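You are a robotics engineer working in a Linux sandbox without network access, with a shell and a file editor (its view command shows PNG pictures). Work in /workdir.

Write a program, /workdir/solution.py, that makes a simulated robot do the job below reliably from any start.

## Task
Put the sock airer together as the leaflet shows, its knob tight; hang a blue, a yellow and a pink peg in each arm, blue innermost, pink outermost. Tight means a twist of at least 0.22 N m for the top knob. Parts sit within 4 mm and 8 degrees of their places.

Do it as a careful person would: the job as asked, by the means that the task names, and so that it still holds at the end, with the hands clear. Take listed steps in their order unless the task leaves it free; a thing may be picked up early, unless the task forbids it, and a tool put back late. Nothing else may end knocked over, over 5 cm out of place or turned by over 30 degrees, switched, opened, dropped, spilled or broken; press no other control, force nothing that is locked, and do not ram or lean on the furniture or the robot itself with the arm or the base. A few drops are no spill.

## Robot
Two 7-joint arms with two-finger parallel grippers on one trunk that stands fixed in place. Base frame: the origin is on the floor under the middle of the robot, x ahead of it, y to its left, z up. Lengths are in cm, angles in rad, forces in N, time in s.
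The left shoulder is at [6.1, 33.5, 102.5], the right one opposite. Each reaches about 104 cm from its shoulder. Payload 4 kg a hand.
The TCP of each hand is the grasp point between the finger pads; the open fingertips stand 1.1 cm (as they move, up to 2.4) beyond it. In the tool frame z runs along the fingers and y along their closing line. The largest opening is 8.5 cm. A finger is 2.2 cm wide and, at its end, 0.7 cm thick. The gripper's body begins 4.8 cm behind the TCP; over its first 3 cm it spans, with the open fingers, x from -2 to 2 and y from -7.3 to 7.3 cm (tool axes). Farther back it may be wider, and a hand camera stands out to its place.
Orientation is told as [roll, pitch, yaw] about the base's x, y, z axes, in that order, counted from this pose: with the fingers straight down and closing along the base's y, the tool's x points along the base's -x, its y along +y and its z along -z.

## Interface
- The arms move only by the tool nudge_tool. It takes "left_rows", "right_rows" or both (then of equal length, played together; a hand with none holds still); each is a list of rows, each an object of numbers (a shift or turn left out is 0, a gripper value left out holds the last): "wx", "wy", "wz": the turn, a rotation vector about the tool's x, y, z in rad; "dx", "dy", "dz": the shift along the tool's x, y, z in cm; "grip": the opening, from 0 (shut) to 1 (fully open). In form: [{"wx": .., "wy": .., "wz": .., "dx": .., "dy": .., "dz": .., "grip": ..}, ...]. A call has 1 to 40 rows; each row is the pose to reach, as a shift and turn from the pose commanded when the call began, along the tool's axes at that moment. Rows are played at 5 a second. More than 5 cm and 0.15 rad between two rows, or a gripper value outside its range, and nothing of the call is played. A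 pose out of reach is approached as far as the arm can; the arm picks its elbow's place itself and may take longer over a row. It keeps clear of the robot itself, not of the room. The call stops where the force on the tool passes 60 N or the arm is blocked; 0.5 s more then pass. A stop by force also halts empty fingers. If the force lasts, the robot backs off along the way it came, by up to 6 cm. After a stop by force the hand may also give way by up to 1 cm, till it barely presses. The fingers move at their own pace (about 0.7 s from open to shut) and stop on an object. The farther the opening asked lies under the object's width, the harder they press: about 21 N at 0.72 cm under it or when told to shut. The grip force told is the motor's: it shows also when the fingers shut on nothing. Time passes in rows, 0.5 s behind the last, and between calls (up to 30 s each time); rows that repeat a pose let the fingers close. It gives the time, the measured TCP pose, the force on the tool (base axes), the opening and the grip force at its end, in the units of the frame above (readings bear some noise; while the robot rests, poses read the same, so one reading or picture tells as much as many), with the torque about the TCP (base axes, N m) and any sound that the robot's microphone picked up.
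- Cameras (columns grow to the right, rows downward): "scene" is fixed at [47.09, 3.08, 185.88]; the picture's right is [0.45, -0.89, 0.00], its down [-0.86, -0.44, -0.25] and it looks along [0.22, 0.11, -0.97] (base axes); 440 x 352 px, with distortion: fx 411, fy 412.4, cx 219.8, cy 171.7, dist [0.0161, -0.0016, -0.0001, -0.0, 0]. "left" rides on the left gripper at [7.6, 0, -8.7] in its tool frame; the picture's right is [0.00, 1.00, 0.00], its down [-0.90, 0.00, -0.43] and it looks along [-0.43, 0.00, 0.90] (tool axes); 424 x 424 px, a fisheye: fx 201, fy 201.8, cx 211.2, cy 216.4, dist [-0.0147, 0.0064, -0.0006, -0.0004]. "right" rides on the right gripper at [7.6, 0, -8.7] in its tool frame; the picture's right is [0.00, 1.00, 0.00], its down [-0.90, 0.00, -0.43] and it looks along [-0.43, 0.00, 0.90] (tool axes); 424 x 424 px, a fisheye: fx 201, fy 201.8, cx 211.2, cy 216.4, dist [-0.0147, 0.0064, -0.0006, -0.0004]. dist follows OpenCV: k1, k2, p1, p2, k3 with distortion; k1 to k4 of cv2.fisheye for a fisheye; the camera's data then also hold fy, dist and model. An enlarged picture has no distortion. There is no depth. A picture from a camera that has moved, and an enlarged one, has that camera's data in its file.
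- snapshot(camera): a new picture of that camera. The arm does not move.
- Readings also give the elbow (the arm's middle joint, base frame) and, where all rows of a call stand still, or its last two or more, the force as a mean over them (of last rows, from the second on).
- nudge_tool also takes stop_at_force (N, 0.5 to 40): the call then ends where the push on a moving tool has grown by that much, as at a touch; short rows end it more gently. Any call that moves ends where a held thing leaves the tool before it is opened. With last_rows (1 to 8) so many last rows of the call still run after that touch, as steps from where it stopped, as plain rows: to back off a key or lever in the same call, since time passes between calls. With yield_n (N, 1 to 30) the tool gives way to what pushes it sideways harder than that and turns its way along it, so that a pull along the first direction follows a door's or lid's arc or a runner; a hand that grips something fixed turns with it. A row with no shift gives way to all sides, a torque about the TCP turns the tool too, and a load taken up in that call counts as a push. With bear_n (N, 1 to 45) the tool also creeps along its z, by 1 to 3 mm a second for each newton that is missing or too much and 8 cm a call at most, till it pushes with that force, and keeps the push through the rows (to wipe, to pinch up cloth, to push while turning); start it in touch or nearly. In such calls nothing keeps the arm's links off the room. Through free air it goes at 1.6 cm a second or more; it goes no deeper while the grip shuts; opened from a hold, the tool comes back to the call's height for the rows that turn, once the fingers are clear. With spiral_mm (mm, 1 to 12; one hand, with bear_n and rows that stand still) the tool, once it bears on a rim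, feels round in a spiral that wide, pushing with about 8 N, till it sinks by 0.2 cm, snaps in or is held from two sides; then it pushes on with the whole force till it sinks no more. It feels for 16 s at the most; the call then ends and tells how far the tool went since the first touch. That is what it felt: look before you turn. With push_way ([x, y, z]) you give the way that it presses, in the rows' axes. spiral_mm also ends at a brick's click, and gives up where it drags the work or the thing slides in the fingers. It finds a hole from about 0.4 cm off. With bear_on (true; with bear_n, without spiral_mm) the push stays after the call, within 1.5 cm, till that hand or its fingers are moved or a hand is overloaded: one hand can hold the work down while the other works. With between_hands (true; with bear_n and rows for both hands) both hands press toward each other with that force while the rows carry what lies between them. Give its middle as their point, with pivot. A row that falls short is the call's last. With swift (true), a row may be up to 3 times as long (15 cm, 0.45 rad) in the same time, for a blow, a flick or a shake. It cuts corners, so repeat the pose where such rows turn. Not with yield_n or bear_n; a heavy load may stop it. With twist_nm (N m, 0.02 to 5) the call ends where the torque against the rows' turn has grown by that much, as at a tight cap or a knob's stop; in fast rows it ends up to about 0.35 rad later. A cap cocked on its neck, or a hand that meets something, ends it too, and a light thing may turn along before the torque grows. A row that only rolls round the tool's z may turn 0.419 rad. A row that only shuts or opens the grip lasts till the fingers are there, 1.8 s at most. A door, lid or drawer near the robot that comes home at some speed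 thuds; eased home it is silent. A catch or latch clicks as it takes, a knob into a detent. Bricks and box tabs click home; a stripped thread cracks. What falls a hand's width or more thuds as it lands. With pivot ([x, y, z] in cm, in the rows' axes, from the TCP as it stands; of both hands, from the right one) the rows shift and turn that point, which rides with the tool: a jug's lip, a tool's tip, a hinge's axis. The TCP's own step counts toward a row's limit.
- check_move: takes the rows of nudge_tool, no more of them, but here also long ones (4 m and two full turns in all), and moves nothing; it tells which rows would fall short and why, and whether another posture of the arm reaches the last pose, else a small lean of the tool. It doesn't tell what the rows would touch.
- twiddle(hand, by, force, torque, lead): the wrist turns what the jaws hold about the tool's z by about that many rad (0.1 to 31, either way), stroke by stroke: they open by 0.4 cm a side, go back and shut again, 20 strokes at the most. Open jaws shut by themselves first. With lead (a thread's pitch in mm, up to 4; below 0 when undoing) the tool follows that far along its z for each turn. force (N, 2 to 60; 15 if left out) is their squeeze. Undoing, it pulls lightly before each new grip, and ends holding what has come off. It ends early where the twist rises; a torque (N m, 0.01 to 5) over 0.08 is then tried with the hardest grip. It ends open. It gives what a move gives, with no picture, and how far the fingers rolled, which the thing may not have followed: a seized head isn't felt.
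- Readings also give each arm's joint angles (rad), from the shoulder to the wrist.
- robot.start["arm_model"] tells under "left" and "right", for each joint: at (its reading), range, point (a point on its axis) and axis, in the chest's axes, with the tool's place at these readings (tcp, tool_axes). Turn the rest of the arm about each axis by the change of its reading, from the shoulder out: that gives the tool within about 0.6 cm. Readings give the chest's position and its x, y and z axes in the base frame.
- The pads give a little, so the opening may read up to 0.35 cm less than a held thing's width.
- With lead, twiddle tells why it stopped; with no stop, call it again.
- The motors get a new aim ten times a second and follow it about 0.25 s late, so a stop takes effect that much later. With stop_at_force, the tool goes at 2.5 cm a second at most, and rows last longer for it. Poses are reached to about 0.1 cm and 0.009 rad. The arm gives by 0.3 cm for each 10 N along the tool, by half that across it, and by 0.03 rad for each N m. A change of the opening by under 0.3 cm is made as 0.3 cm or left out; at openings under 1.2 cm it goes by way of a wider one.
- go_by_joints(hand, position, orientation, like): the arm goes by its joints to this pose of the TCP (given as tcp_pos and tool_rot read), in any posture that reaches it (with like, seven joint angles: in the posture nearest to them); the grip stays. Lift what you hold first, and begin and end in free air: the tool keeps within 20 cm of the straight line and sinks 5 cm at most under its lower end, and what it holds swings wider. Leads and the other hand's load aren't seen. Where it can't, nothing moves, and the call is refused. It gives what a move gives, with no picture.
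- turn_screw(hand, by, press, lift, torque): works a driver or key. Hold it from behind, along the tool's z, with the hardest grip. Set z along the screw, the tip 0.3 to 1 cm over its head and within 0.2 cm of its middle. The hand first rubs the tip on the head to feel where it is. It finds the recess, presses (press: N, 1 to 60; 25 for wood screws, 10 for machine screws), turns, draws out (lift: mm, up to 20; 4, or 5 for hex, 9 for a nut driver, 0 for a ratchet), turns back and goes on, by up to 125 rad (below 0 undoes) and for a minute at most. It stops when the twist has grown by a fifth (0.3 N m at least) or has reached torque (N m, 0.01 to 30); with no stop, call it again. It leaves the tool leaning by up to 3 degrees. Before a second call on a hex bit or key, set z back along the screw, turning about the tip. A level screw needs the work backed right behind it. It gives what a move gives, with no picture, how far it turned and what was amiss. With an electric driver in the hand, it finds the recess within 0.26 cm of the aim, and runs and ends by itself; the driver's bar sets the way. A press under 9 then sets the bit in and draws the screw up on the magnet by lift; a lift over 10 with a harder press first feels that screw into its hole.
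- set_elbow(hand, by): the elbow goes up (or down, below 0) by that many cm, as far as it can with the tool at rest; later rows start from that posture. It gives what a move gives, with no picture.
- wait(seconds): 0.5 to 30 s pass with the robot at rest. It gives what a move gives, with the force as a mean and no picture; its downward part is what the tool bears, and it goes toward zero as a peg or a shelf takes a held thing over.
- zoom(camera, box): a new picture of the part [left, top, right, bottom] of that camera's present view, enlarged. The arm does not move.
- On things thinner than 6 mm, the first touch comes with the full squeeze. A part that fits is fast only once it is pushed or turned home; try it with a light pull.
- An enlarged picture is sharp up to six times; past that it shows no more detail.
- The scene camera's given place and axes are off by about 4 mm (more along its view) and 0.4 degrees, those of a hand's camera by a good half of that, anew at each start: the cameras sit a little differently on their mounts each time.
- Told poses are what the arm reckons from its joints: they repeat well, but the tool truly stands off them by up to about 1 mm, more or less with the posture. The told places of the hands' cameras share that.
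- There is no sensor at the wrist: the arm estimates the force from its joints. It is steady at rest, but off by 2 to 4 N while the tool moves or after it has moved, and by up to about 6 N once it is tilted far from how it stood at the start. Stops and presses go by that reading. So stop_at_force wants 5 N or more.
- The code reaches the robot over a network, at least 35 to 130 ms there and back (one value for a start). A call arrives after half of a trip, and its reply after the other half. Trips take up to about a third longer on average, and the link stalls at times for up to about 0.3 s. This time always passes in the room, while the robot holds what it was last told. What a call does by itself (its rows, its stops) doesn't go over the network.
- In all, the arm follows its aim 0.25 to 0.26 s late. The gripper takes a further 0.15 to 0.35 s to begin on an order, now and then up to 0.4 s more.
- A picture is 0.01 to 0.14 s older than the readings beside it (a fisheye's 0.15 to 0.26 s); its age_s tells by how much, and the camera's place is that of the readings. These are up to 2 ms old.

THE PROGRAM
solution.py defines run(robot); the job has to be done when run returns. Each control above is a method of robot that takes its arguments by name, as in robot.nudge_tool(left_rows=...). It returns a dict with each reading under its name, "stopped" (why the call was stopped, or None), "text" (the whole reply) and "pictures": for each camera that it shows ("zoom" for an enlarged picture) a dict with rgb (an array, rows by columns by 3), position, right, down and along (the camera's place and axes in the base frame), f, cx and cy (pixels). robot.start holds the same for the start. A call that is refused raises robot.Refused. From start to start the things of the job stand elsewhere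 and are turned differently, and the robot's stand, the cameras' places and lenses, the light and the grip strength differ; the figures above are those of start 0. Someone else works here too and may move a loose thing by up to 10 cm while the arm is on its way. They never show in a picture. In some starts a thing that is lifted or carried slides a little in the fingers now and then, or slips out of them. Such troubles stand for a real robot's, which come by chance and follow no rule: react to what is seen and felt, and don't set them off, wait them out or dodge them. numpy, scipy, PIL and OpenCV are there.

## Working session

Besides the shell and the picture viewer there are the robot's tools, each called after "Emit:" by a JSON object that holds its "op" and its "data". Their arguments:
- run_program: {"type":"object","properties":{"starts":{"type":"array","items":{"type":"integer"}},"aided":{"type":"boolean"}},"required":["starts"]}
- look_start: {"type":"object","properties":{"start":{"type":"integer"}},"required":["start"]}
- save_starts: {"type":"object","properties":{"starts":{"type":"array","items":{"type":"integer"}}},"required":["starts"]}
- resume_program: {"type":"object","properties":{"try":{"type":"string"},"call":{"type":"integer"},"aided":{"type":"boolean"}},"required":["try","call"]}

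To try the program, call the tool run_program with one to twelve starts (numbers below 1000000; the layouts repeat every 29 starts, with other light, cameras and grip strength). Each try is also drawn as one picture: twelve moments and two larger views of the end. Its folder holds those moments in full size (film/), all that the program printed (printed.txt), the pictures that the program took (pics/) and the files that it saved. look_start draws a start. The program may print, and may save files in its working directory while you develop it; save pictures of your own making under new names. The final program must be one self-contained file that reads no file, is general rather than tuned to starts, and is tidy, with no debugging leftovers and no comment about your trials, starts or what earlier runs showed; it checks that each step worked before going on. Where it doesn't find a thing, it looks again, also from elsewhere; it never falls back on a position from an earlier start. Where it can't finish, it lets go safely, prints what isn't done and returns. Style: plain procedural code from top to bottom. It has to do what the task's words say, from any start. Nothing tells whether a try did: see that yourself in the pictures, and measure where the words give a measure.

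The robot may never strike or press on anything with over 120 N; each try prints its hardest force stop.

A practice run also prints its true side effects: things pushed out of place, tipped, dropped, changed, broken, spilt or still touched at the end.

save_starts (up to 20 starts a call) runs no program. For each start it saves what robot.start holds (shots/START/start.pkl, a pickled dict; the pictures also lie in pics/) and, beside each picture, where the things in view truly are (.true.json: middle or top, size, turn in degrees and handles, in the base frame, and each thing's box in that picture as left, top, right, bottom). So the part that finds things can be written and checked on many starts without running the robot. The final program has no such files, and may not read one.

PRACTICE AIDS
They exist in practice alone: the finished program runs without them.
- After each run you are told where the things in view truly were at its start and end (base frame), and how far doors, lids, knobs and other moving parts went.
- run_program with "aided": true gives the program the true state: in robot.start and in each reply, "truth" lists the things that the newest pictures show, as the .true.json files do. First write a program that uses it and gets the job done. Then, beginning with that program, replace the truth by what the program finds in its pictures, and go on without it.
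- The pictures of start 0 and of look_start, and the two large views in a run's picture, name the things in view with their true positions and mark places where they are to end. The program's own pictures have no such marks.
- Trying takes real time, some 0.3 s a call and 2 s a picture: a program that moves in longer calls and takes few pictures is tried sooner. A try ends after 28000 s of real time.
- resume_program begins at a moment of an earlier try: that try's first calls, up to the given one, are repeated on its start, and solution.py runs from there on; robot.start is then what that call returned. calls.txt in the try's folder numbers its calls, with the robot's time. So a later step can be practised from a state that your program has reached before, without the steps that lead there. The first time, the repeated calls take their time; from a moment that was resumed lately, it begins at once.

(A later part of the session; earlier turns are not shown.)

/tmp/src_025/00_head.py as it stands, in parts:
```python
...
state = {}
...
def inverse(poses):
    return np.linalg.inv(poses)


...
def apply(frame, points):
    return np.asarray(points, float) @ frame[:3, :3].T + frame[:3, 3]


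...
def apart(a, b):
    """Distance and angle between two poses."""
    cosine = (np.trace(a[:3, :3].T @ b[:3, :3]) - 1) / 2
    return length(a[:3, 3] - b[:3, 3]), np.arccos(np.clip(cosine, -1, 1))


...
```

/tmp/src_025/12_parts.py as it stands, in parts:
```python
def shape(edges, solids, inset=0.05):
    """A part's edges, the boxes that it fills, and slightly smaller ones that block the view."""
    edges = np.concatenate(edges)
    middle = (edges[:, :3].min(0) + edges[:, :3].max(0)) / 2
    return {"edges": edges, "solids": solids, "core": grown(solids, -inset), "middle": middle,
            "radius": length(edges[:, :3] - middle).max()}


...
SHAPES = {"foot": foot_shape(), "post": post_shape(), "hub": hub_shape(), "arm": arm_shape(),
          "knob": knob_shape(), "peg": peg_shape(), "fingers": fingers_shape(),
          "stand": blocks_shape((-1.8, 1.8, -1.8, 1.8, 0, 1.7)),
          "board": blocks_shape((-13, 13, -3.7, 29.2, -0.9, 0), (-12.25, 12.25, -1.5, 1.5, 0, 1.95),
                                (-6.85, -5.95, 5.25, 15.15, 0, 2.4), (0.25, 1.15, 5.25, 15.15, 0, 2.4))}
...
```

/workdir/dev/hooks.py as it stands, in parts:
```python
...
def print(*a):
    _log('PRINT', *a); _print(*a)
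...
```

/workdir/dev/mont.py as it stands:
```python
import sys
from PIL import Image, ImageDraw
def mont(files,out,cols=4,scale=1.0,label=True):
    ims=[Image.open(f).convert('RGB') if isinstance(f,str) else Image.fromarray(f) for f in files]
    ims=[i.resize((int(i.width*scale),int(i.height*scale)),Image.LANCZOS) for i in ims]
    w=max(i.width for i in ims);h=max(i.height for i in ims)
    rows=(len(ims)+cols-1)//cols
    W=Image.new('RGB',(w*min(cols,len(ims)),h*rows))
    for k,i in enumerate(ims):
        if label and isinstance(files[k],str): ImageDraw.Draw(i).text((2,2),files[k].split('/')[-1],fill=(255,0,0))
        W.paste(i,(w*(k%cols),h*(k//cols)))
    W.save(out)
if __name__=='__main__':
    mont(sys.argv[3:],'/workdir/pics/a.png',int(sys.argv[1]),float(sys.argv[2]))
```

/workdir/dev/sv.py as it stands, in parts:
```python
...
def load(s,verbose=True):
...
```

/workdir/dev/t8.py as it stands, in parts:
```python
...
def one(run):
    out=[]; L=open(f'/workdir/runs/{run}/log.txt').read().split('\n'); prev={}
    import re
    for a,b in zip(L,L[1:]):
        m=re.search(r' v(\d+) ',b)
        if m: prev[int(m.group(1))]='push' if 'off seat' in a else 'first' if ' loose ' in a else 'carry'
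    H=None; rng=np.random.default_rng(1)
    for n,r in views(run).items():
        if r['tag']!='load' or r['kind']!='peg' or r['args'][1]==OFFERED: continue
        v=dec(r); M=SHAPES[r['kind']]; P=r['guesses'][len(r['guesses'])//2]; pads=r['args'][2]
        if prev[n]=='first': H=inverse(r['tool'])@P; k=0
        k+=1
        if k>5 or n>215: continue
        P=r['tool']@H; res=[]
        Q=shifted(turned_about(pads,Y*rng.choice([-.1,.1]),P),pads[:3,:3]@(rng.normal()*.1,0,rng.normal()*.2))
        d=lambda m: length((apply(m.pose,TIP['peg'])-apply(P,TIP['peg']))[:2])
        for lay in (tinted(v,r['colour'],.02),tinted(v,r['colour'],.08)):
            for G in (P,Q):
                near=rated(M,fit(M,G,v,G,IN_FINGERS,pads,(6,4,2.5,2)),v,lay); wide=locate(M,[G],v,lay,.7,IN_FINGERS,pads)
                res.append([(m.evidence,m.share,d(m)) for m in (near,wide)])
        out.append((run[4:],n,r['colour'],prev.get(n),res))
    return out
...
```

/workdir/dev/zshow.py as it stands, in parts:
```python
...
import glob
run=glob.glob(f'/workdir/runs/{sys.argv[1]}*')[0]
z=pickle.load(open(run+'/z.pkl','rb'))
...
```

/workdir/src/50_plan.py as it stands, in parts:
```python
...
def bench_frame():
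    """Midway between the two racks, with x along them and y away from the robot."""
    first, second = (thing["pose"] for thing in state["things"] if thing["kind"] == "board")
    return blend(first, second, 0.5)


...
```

Emit:
{"op": "run_program", "data": {"starts": [86,25,26,79,80,44], "aided": true}}

```text
start 86: the program ran to its end; ended at 625 s after 366 calls; force stops 0; side effects: none; picture: runs/026_start86/film.png
truly, at the start (base frame, cm): airer foot middle [73.8, 9.8, 74.6], turned -119.0 degrees; square post middle [85.8, 37.5, 81.8], turned -90.0 degrees; square hub middle [86.4, -11.0, 74.0], turned -76.0 degrees; slotted arm middle [58.4, 30.2, 72.9], turned 79.0 degrees; slotted arm middle [79.0, 32.0, 73.0], turned -94.0 degrees; slotted arm middle [68.0, -22.5, 73.4], turned -85.0 degrees; slotted arm middle [91.4, -24.5, 73.1], turned 51.0 degrees; pink airer peg middle [63.1, 53.0, 75.9], turned -90.0 degrees; blue airer peg middle [63.1, 48.8, 75.9], turned -90.0 degrees; yellow airer peg middle [63.1, 44.6, 75.9], turned -90.0 degrees; yellow airer peg middle [63.1, 40.4, 75.9], turned -90.0 degrees; pink airer peg middle [63.1, 36.2, 75.9], turned -90.0 degrees; blue airer peg middle [63.1, 32.0, 75.9], turned -90.0 degrees; yellow airer peg middle [63.5, -8.1, 75.9], turned -86.0 degrees; pink airer peg middle [63.8, -12.3, 75.9], turned -86.0 degrees; blue airer peg middle [64.1, -16.5, 75.9], turned -86.0 degrees
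truly, at the end (base frame, cm): airer foot middle [66.9, 11.9, 74.6], turned -88.0 degrees; square post middle [68.0, 12.9, 86.1], turned -178.0 degrees; square hub middle [86.4, -11.0, 74.0], turned -76.0 degrees; slotted arm middle [58.4, 30.2, 72.9], turned 79.0 degrees; slotted arm middle [79.0, 32.0, 73.0], turned -94.0 degrees; slotted arm middle [68.0, -22.5, 73.4], turned -85.0 degrees; slotted arm middle [91.4, -24.5, 73.1], turned 51.0 degrees; pink airer peg middle [63.1, 53.0, 75.9], turned -90.0 degrees; blue airer peg middle [63.1, 48.8, 75.9], turned -90.0 degrees; yellow airer peg middle [63.1, 44.6, 75.9], turned -90.0 degrees; yellow airer peg middle [63.1, 40.4, 75.9], turned -90.0 degrees; pink airer peg middle [63.1, 36.2, 75.9], turned -90.0 degrees; blue airer peg middle [63.1, 32.0, 75.9], turned -90.0 degrees; yellow airer peg middle [63.5, -8.1, 75.9], turned -86.0 degrees; pink airer peg middle [63.8, -12.3, 75.9], turned -86.0 degrees; blue airer peg middle [64.1, -16.5, 75.9], turned -86.0 degrees
Trying again: practice drop.
Trying again: the post is not where it was.
Trying again: no hand can take the post.
Trying again: the post is not where it was.
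Trying again: the post is not where it was.
Trying again: no hand can take the post.
Trying again: no hand can take the post.
Trying again: the post is not where it was.
Not done: post, hub, arm, arm, arm, arm, knob, blue peg, blue peg, blue peg, blue peg, yellow peg, yellow peg, yellow peg, yellow peg, pink peg, pink peg, pink peg, pink peg

start 25: the program ran to its end; ended at 734 s after 442 calls; force stops 0; side effects: airer hub on the floor; picture: runs/026_start25/film.png
truly, at the start (base frame, cm): airer foot middle [68.8, 15.5, 74.6], turned 45.0 degrees; square post middle [80.6, 44.1, 81.8], turned -89.0 degrees; square hub middle [80.8, -7.5, 74.0], turned -80.0 degrees; slotted arm middle [64.9, 36.2, 73.0], turned -81.0 degrees; slotted arm middle [70.8, 51.8, 74.7], turned -89.0 degrees; slotted arm middle [65.3, -16.7, 74.1], turned -63.0 degrees; slotted arm middle [73.1, -19.5, 74.5], turned 98.0 degrees; pink airer peg middle [57.8, 59.4, 75.9], turned -89.0 degrees; blue airer peg middle [57.8, 55.2, 75.9], turned -89.0 degrees; yellow airer peg middle [57.9, 51.0, 75.9], turned -89.0 degrees; yellow airer peg middle [57.9, 46.8, 75.9], turned -89.0 degrees; pink airer peg middle [57.9, 42.6, 75.9], turned -89.0 degrees; blue airer peg middle [58.0, 38.4, 75.9], turned -89.0 degrees; yellow airer peg middle [58.1, -3.0, 75.9], turned -90.0 degrees; pink airer peg middle [58.1, -7.2, 75.9], turned -90.0 degrees; blue airer peg middle [58.1, -11.4, 75.9], turned -90.0 degrees
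truly, at the end (base frame, cm): airer foot middle [68.8, 15.5, 74.6], turned 45.0 degrees; square post middle [68.8, 15.4, 83.1], turned -45.0 degrees; square hub middle [-3.4, 39.8, 1.1], turned -52.0 degrees; slotted arm middle [64.9, 36.2, 73.0], turned -81.0 degrees; slotted arm middle [70.8, 51.8, 74.7], turned -89.0 degrees; slotted arm middle [65.3, -16.7, 74.1], turned -63.0 degrees; slotted arm middle [73.1, -19.5, 74.5], turned 98.0 degrees; pink airer peg middle [57.8, 59.4, 75.9], turned -89.0 degrees; blue airer peg middle [57.8, 55.2, 75.9], turned -89.0 degrees; yellow airer peg middle [57.9, 51.0, 75.9], turned -89.0 degrees; yellow airer peg middle [57.9, 46.8, 75.9], turned -89.0 degrees; pink airer peg middle [57.9, 42.6, 75.9], turned -89.0 degrees; blue airer peg middle [58.0, 38.4, 75.9], turned -89.0 degrees; yellow airer peg middle [58.1, -3.0, 75.9], turned -90.0 degrees; pink airer peg middle [58.1, -7.2, 75.9], turned -90.0 degrees; blue airer peg middle [58.1, -11.4, 75.9], turned -90.0 degrees
Trying again: practice drop.
Trying again: the post is not where it was.
Trying again: practice drop.
Trying again: the hub is not where it was.
Trying again: the hub is not where it was.
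Trying again: no hand can take the hub.
Trying again: the hub is not where it was.
Trying again: the hub is not where it was.
Trying again: no hand can take the hub.
Trying again: the hub is not where it was.
Not done: hub, arm, arm, arm, arm, knob, blue peg, blue peg, blue peg, blue peg, yellow peg, yellow peg, yellow peg, yellow peg, pink peg, pink peg, pink peg, pink peg

start 26: the program ran to its end; ended at 1932 s after 1132 calls; force stops 0; side effects: none; picture: runs/026_start26/film.png
truly, at the start (base frame, cm): airer foot middle [48.2, 50.9, 74.6], turned -179.0 degrees; square post middle [41.6, 78.4, 81.8], turned -49.0 degrees; square hub middle [76.6, 44.7, 74.0], turned -35.0 degrees; slotted arm middle [24.9, 84.0, 74.1], turned -99.0 degrees; slotted arm middle [38.8, 70.7, 73.4], turned 38.0 degrees; slotted arm middle [68.1, 31.7, 74.7], turned -45.0 degrees; slotted arm middle [72.0, 35.6, 74.7], turned -45.0 degrees; pink airer peg middle [14.3, 75.4, 75.9], turned -49.0 degrees; blue airer peg middle [17.0, 72.2, 75.9], turned -49.0 degrees; yellow airer peg middle [19.7, 69.0, 75.9], turned -49.0 degrees; yellow airer peg middle [22.5, 65.8, 75.9], turned -49.0 degrees; pink airer peg middle [25.2, 62.6, 75.9], turned -49.0 degrees; blue airer peg middle [28.0, 59.4, 75.9], turned -49.0 degrees; yellow airer peg middle [57.4, 31.9, 75.9], turned -45.0 degrees; pink airer peg middle [60.3, 28.9, 75.9], turned -45.0 degrees; blue airer peg middle [63.3, 25.9, 75.9], turned -45.0 degrees
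truly, at the end (base frame, cm): airer foot middle [54.0, 56.1, 74.6], turned 163.0 degrees; square post middle [54.0, 56.1, 83.1], turned 163.0 degrees; square hub middle [54.0, 56.1, 88.8], turned -108.0 degrees; slotted arm middle [46.4, 58.6, 89.3], turned 162.0 degrees; slotted arm middle [61.7, 53.7, 89.3], turned -18.0 degrees; slotted arm middle [51.6, 48.5, 89.3], turned -108.0 degrees; slotted arm middle [56.5, 63.8, 89.3], turned 72.0 degrees; pink airer peg middle [14.3, 75.4, 75.9], turned -49.0 degrees; blue airer peg middle [28.0, 66.9, 73.5], turned 125.0 degrees; yellow airer peg middle [19.7, 69.0, 75.9], turned -49.0 degrees; yellow airer peg middle [22.5, 65.8, 75.9], turned -49.0 degrees; pink airer peg middle [25.2, 62.6, 75.9], turned -49.0 degrees; blue airer peg middle [58.2, 54.8, 92.4], turned 164.0 degrees; yellow airer peg middle [57.4, 31.9, 75.9], turned -45.0 degrees; pink airer peg middle [60.3, 28.9, 75.9], turned -45.0 degrees; blue airer peg middle [69.7, 44.2, 73.5], turned -78.0 degrees
Trying again: practice drop.
Trying again: practice drop.
Trying again: practice drop.
Trying again: practice drop.
Trying again: practice drop.
Trying again: the arm is not in its place.
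Trying again: practice drop.
Trying again: practice drop.
Trying again: practice drop.
Trying again: practice drop.
Trying again: practice drop.
Trying again: practice drop.
Trying again: the blue peg is not where it was.
Trying again: the blue peg is not where it was.
Trying again: the blue peg is not where it was.
Trying again: the blue peg is not where it was.
Not done: blue peg, blue peg, blue peg, blue peg, yellow peg, yellow peg, yellow peg, yellow peg, pink peg, pink peg, pink peg, pink peg

start 79: the program ran to its end; ended at 554 s after 344 calls; force stops 0; side effects: none; picture: runs/026_start79/film.png
truly, at the start (base frame, cm): airer foot middle [73.1, 11.3, 74.6], turned 175.0 degrees; square post middle [79.2, 40.8, 81.8], turned -90.0 degrees; square hub middle [80.2, -10.5, 74.0], turned -76.0 degrees; slotted arm middle [69.2, 45.5, 74.7], turned 168.0 degrees; slotted arm middle [68.6, 31.7, 73.0], turned -57.0 degrees; slotted arm middle [68.7, -26.2, 73.4], turned -15.0 degrees; slotted arm middle [70.7, -14.4, 74.7], turned -86.0 degrees; pink airer peg middle [56.6, 56.5, 75.9], turned -90.0 degrees; blue airer peg middle [56.6, 52.3, 75.9], turned -90.0 degrees; yellow airer peg middle [56.5, 48.1, 75.9], turned -90.0 degrees; yellow airer peg middle [56.5, 43.9, 75.9], turned -90.0 degrees; pink airer peg middle [56.5, 39.7, 75.9], turned -90.0 degrees; blue airer peg middle [56.5, 35.5, 75.9], turned -90.0 degrees; yellow airer peg middle [57.2, -7.5, 75.9], turned -86.0 degrees; pink airer peg middle [57.5, -11.7, 75.9], turned -86.0 degrees; blue airer peg middle [57.8, -15.9, 75.9], turned -86.0 degrees
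truly, at the end (base frame, cm): airer foot middle [62.5, 14.3, 74.6], turned -178.0 degrees; square post middle [91.2, 42.7, 72.8], turned 73.0 degrees; square hub middle [80.2, -10.5, 74.0], turned -76.0 degrees; slotted arm middle [69.2, 45.5, 74.7], turned 168.0 degrees; slotted arm middle [68.6, 31.7, 73.0], turned -57.0 degrees; slotted arm middle [68.7, -26.2, 73.4], turned -15.0 degrees; slotted arm middle [70.7, -14.4, 74.7], turned -86.0 degrees; pink airer peg middle [56.6, 56.5, 75.9], turned -90.0 degrees; blue airer peg middle [56.6, 52.3, 75.9], turned -90.0 degrees; yellow airer peg middle [56.5, 48.1, 75.9], turned -90.0 degrees; yellow airer peg middle [56.5, 43.9, 75.9], turned -90.0 degrees; pink airer peg middle [56.5, 39.7, 75.9], turned -90.0 degrees; blue airer peg middle [56.5, 35.5, 75.9], turned -90.0 degrees; yellow airer peg middle [57.2, -7.5, 75.9], turned -86.0 degrees; pink airer peg middle [57.5, -11.7, 75.9], turned -86.0 degrees; blue airer peg middle [57.8, -15.9, 75.9], turned -86.0 degrees
Trying again: practice drop.
Trying again: the post is not where it was.
Trying again: no hand can take the post.
Trying again: no hand can take the post.
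Trying again: no hand can take the post.
Trying again: no hand can take the post.
Trying again: no hand can take the post.
Trying again: no hand can take the post.
Not done: post, hub, arm, arm, arm, arm, knob, blue peg, blue peg, blue peg, blue peg, yellow peg, yellow peg, yellow peg, yellow peg, pink peg, pink peg, pink peg, pink peg

start 80: the program ran to its end; ended at 1868 s after 1297 calls; force stops 0; side effects: airer arm on the floor; picture: runs/026_start80/film.png
truly, at the start (base frame, cm): airer foot middle [72.7, 9.7, 74.6], turned 133.0 degrees; square post middle [81.4, 41.6, 81.8], turned -84.0 degrees; square hub middle [80.0, -10.4, 74.0], turned -76.0 degrees; slotted arm middle [63.6, 45.9, 74.7], turned 82.0 degrees; slotted arm middle [71.0, 48.4, 74.7], turned -84.0 degrees; slotted arm middle [65.1, -14.7, 74.7], turned -86.0 degrees; slotted arm middle [71.2, -26.3, 73.1], turned -92.0 degrees; pink airer peg middle [57.3, 54.7, 75.9], turned -84.0 degrees; blue airer peg middle [57.7, 50.6, 75.9], turned -84.0 degrees; yellow airer peg middle [58.1, 46.4, 75.9], turned -84.0 degrees; yellow airer peg middle [58.5, 42.2, 75.9], turned -84.0 degrees; pink airer peg middle [59.0, 38.0, 75.9], turned -84.0 degrees; blue airer peg middle [59.4, 33.8, 75.9], turned -84.0 degrees; yellow airer peg middle [57.1, -7.5, 75.9], turned -86.0 degrees; pink airer peg middle [57.4, -11.7, 75.9], turned -86.0 degrees; blue airer peg middle [57.7, -15.9, 75.9], turned -86.0 degrees
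truly, at the end (base frame, cm): airer foot middle [63.1, 13.2, 74.6], turned 95.0 degrees; square post middle [63.0, 13.1, 83.2], turned 95.0 degrees; square hub middle [62.9, 13.1, 88.8], turned -85.0 degrees; slotted arm middle [62.3, 21.1, 89.2], turned 95.0 degrees; slotted arm middle [13.2, 19.2, 1.4], turned 177.0 degrees; slotted arm middle [63.6, 5.1, 89.2], turned -85.0 degrees; slotted arm middle [54.9, 12.5, 89.0], turned -175.0 degrees; pink airer peg middle [57.3, 54.7, 75.9], turned -84.0 degrees; blue airer peg middle [57.7, 50.6, 75.9], turned -84.0 degrees; yellow airer peg middle [58.1, 46.4, 75.9], turned -84.0 degrees; yellow airer peg middle [58.5, 42.2, 75.9], turned -86.0 degrees; pink airer peg middle [59.0, 38.0, 75.9], turned -84.0 degrees; blue airer peg middle [59.4, 33.8, 75.9], turned -84.0 degrees; yellow airer peg middle [57.1, -7.5, 75.9], turned -86.0 degrees; pink airer peg middle [57.4, -11.7, 75.9], turned -86.0 degrees; blue airer peg middle [57.7, -15.9, 75.9], turned -86.0 degrees
Trying again: practice drop.
Trying again: practice drop.
Trying again: practice drop.
Trying again: practice drop.
Trying again: practice drop.
Trying again: practice drop.
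Trying again: no arm is to be seen.
Trying again: no arm is to be seen.
Trying again: no arm is to be seen.
Trying again: no arm is to be seen.
Trying again: no arm is to be seen.
Trying again: no arm is to be seen.
Trying again: no arm is to be seen.
Trying again: no arm is to be seen.
Not done: arm, knob, blue peg, blue peg, blue peg, blue peg, yellow peg, yellow peg, yellow peg, yellow peg, pink peg, pink peg, pink peg, pink peg

start 44: the program ran to its end; ended at 2260 s after 1293 calls; force stops 0; side effects: none; picture: runs/026_start44/film.png
truly, at the start (base frame, cm): airer foot middle [76.2, 23.2, 74.6], turned 135.0 degrees; square post middle [85.2, 46.4, 81.8], turned -95.0 degrees; square hub middle [86.6, -0.7, 74.0], turned 3.0 degrees; slotted arm middle [75.0, 43.1, 73.4], turned -2.0 degrees; slotted arm middle [71.8, 55.8, 73.8], turned -13.0 degrees; slotted arm middle [70.1, -7.2, 74.7], turned 86.0 degrees; slotted arm middle [81.5, -19.7, 73.4], turned -174.0 degrees; pink airer peg middle [63.9, 63.7, 75.9], turned -95.0 degrees; blue airer peg middle [63.5, 59.5, 75.9], turned -95.0 degrees; yellow airer peg middle [63.2, 55.3, 75.9], turned -95.0 degrees; yellow airer peg middle [62.8, 51.1, 75.9], turned -95.0 degrees; pink airer peg middle [62.5, 47.0, 75.9], turned -95.0 degrees; blue airer peg middle [62.2, 42.8, 75.9], turned -95.0 degrees; yellow airer peg middle [64.5, 2.3, 75.9], turned -93.0 degrees; pink airer peg middle [64.3, -1.9, 75.9], turned -93.0 degrees; blue airer peg middle [64.1, -6.1, 75.9], turned -93.0 degrees
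truly, at the end (base frame, cm): airer foot middle [66.6, 22.2, 74.6], turned 101.0 degrees; square post middle [66.6, 22.2, 83.1], turned -170.0 degrees; square hub middle [66.5, 22.2, 88.8], turned 9.0 degrees; slotted arm middle [65.2, 30.2, 89.3], turned 99.0 degrees; slotted arm middle [74.5, 23.5, 89.3], turned 9.0 degrees; slotted arm middle [58.6, 20.9, 89.3], turned -171.0 degrees; slotted arm middle [67.8, 14.3, 89.3], turned -81.0 degrees; pink airer peg middle [63.9, 63.7, 75.9], turned -95.0 degrees; blue airer peg middle [67.6, 59.2, 75.9], turned -94.0 degrees; yellow airer peg middle [63.2, 55.3, 75.9], turned -95.0 degrees; yellow airer peg middle [62.8, 51.1, 75.9], turned -95.0 degrees; pink airer peg middle [62.5, 47.0, 75.9], turned -95.0 degrees; blue airer peg middle [74.6, 44.4, 73.5], turned -20.0 degrees; yellow airer peg middle [64.5, 2.3, 75.9], turned -93.0 degrees; pink airer peg middle [64.3, -1.9, 75.9], turned -93.0 degrees; blue airer peg middle [80.1, 22.7, 72.6], turned 110.0 degrees
Trying again: practice drop.
Trying again: the post is not where it was.
Trying again: the post is not where it was.
Trying again: no hand can take the post.
Trying again: the post is not where it was.
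Trying again: practice drop.
Trying again: practice drop.
Trying again: practice drop.
Trying again: practice drop.
Trying again: practice drop.
Trying again: the left hand did not get round the arm.
Trying again: practice drop.
Trying again: practice drop.
Trying again: practice drop.
Trying again: practice drop.
Trying again: practice drop.
Trying again: the blue peg is not where it was.
Trying again: the blue peg is not where it was.
Trying again: the blue peg is not where it was.
Trying again: the blue peg is not where it was.
Not done: blue peg, blue peg, blue peg, blue peg, yellow peg, yellow peg, yellow peg, yellow peg, pink peg, pink peg, pink peg, pink peg
```

```bash
cd /workdir; rm -rf runs/*/pics; cat > dev/dr.py <<'E'
from lib import *
import re
for run in sorted(glob.glob(f'/workdir/runs/{sys.argv[1]}*')):
    z=pickle.load(open(run+'/z.pkl','rb')); state.update(pickle.loads(z['states'][0][1])); B=inverse(bench_frame())
    L=open(run+'/log.txt').read().split('\n'); out=[]
    for i,l in enumerate(L):
        m=re.search(r'DROP (.*) bench \[(.*)\]',l); k=re.search(r'held thing left.*?\[(.*?)\]',l)
        if m or k:
            at=np.array(m[2].split(),float) if m else apply(B,np.array(k[1].split(','),float))
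            name=m[1] if m else re.search(r'the (.*) left the',next(x for x in L[i:] if 'PRINT' in x))[1]+'*'
            c=int(l.split()[0]); S=[pickle.loads(s) for n,s in z['states'] if n>c][:1]; P=[pickle.loads(s) for n,s in z['states'] if n<c][-1]
            new=[t for t,u in zip(S[0]['things'],P['things']) if t['name']==name.strip('*') and apart(t['pose'],u['pose'])[0]>1] if S else []
            out.append('%d %s %s>%s'%(c,name,at.round().astype(int).tolist(),[apply(B@t['pose'],SHAPES[t['kind']]['middle']).round().astype(int).tolist() if t['status']=='loose' else 'lost' for t in new]))
    print(run[14:],' | '.join(out).replace(', ',','))
E
cd dev; python dr.py 026; python dr.py 025 | grep '\*'; python dr.py 021 | grep '\*'
```

```text
026_start25 69 post [-3,13,21]>[[-4,15,1]] | 194 hub [3,10,24]>[[60,13,2]]
026_start26 86 post [-20,21,23]>[[-19,34,0]] | 189 hub [17,22,14]>[[16,23,1]] | 258 arm [-27,19,17]>[[-28,14,1]] | 331 arm [7,13,23]>[[13,13,1]] | 377 arm [5,10,23]>[[4,4,2]] | 496 arm [-3,18,23]>[[-12,32,0]] | 741 knob [28,18,22]>[[28,18,1]] | 858 blue peg [7,16,26]>[[19,19,0]] | 900 blue peg [-2,20,26]>[[-53,24,1]] | 954 blue peg [-2,21,29]>[[-12,24,0]] | 996 blue peg [6,18,30]>[[0,23,1]]
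026_start44 86 post [-25,19,13]>[[-26,29,0]] | 317 hub [22,23,8]>[] | 390 arm [-10,9,18]>[[-14,15,1]] | 437 arm [4,12,20]>[[-1,13,1]] | 483 arm [26,18,27]>[[27,16,1]] | 628 arm [20,9,23]>[[2,10,1]] | 884 knob [16,18,27]>[[10,19,1]] | 1017 blue peg [-37,2,11]>[[-37,2,2]] | 1060 blue peg [-6,4,28]>[[-23,10,1]] | 1105 blue peg [1,8,27]>[[-1,16,0]] | 1147 blue peg [3,6,27]>[[10,6,0]]
026_start79 86 post [-26,22,19]>[[62,47,0]]
026_start80 86 post [-3,9,21]>[[-14,20,0]] | 174 hub [6,13,20]>[[7,14,0]] | 244 arm [2,7,23]>[[15,9,1]] | 291 arm [-21,11,28]>[[-27,12,2]] | 372 arm [-2,4,27]>['lost'] | 475 arm [37,11,6]>[[41,11,0],'lost']
026_start86 86 post [-2,4,19]>[[-41,-17,0]]
025_start4 408 blue peg* [-32,4,15]>[[-35,1,1]]
025_start44 898 blue peg* [-22,8,16]>[]
025_start67 423 blue peg* [24,4,27]>[[33,0,1]]
025_start70 202 arm* [27,24,5]>[] | 243 arm* [18,17,11]>[[22,26,0]] | 472 blue peg* [-21,5,21]>[[-20,9,1]] | 854 pink peg* [-16,8,26]>[[-23,8,1]] | 929 pink peg* [15,6,33]>[[13,-1,1]]
025_start80 275 arm* [0,1,22]>[[-10,2,1]] | 848 pink peg* [-27,22,15]>[[-15,25,1]]
021_start3 804 pink peg* [14,15,27]>[[10,18,0]]
021_start35 802 pink peg* [-28,10,25]>[[-51,7,0]]
021_start40 239 arm* [-21,-3,15]>[[-17,-7,1]] | 738 pink peg* [-16,-6,24]>['lost']
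```

```bash
cd /workdir; dev/lg 026_start44 86 275 130 | grep -E "way|loose|survey|PRINT"; dev/lg 026_start79 86 160 130 | grep -E "way|loose|survey|PRINT"; cat > dev/sc.py <<'E'
"""sc.py run:n ...  downscaled survey pictures"""
import sys,cv2,numpy as np
ims=[]
for a in sys.argv[1:]:
    r,n=a.split(':'); im=cv2.imread(f'/workdir/runs/{r}/s{n}.jpg')
    if len(im)>1000:
        m=(im[...,2].astype(int)-im[...,1]>110); ys,xs=np.nonzero(m); im=im[max(ys.min()-120,0):ys.max()+60,max(xs.min()-100,0):xs.max()+100]
    ims.append(cv2.resize(im,(int(im.shape[1]*520/im.shape[0]),520),interpolation=cv2.INTER_AREA))
cv2.imwrite('/workdir/pics/a.png',np.hstack(ims))
E
```

```text
 87 167 PRINT Trying again: practice drop.
 115 175 survey s11 scene cpu 35 missing []
 115 175 way post left cost 6.1 g192 at [0. 1.64 8.88] z [0. -0.71 -0.71] y [1. 0. 0.] hold 0.2
 119 218 v12 loose left q0.52 e3.6 post#3 [93.84 46.34 72.8] y-102.4 t90.0 ERR [-0.76 0.94 -1.3] y-5 t-11
 119 218 PRINT Trying again: the post is not where it was.
 149 230 survey s13 scene cpu 32 missing []
 149 230 way post left cost 12.0 HANDOVER g169 at [0. 1.64 6.12] z [0. -0.71 0.71] y [-1. -0. -0.] hold 0.2
 154 275 v14 loose left q0.43 e2.0 post#3 [94.97 46.1 72.8] y77.6 t90.0 ERR [0.27 0.6 -1.3] y-6 t-11
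 154 275 PRINT Trying again: the post is not where it was.
 182 284 survey s15 scene cpu 33 missing []
 182 284 way post left cost inf g0 at [0. 0.98 13.67] z [0. -0.5 -0.87] y [1. 0. 0.] hold 0.1
 189 324 survey s16 right cpu 6 missing ['post']
 189 324 PRINT Trying again: no hand can take the post.
 219 340 survey s17 scene cpu 36 missing []
 219 340 way post left cost 3.1 g221 at [0. 1.86 12.01] z [0. -0.97 -0.26] y [-1. -0. -0.] hold 0.1
 224 385 v18 loose left q0.39 e0.6 post#3 [53.81 34.13 72.8] y0.3 t90.0
 229 393 v19 loose left q0.39 e0.9 post#3 [53.81 34.13 72.8] y0.3 t90.0
 230 396 PRINT Trying again: the post is not where it was.
 259 404 survey s20 scene cpu 34 missing []
 259 404 way post left cost 7.1 HANDOVER g133 at [0. 1.64 1.62] z [0. -0.71 0.71] y [-1. -0. -0.] hold 0.2
 262 446 v21 loose left q0.55 e7.1 post#3 [94.77 45.52 74.] y83.3 t100.6 ERR [0.07 0.02 -0.1] y-1 t-0
 262 446 way post left cost 6.6 HANDOVER g133 at [0. 1.64 1.62] z [0. -0.71 0.71] y [-1. -0. -0.] hold 0.2
 265 450 v22 loose left q0.56 e7.7 post#3 [94.76 45.45 73.96] y84.1 t100.2 ERR [0.06 -0.05 -0.14] y0 t-1
 270 458 v23 loose left q0.58 e8.7 post#3 [94.71 45.49 74.11] y83.9 t101.3 ERR [0.01 -0.01 0.01] y-0 t0
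 273 462 way post left cost 6.1 HANDOVER g0 at [-0.01 1.3 1.68] z [-0. -0.7 0.71] y [-1. -0. -0.] hold 0.1
 87 158 PRINT Trying again: practice drop.
 115 165 survey s11 scene cpu 37 missing []
 115 165 way post right cost 11.4 HANDOVER g129 at [0. 1.34 1.31] z [0. -0.5 0.87] y [-1. -0. -0.] hold 0.1
 119 205 v12 loose right q0.39 e0.8 post#3 [106.01 -46.76 72.8] y89.8 t90.0
 119 205 PRINT Trying again: the post is not where it was.
 149 216 survey s13 scene cpu 31 missing []
 149 216 way post left cost inf g0 at [0. 0.98 13.67] z [0. -0.5 -0.87] y [1. 0. 0.] hold 0.1
 159 258 survey s14 right cpu 12 missing []
 159 258 PRINT Trying again: no hand can take the post.
```

```bash
cd /workdir; python dev/sc.py 026_start44:11 026_start79:11
```

```text
(no output)
```

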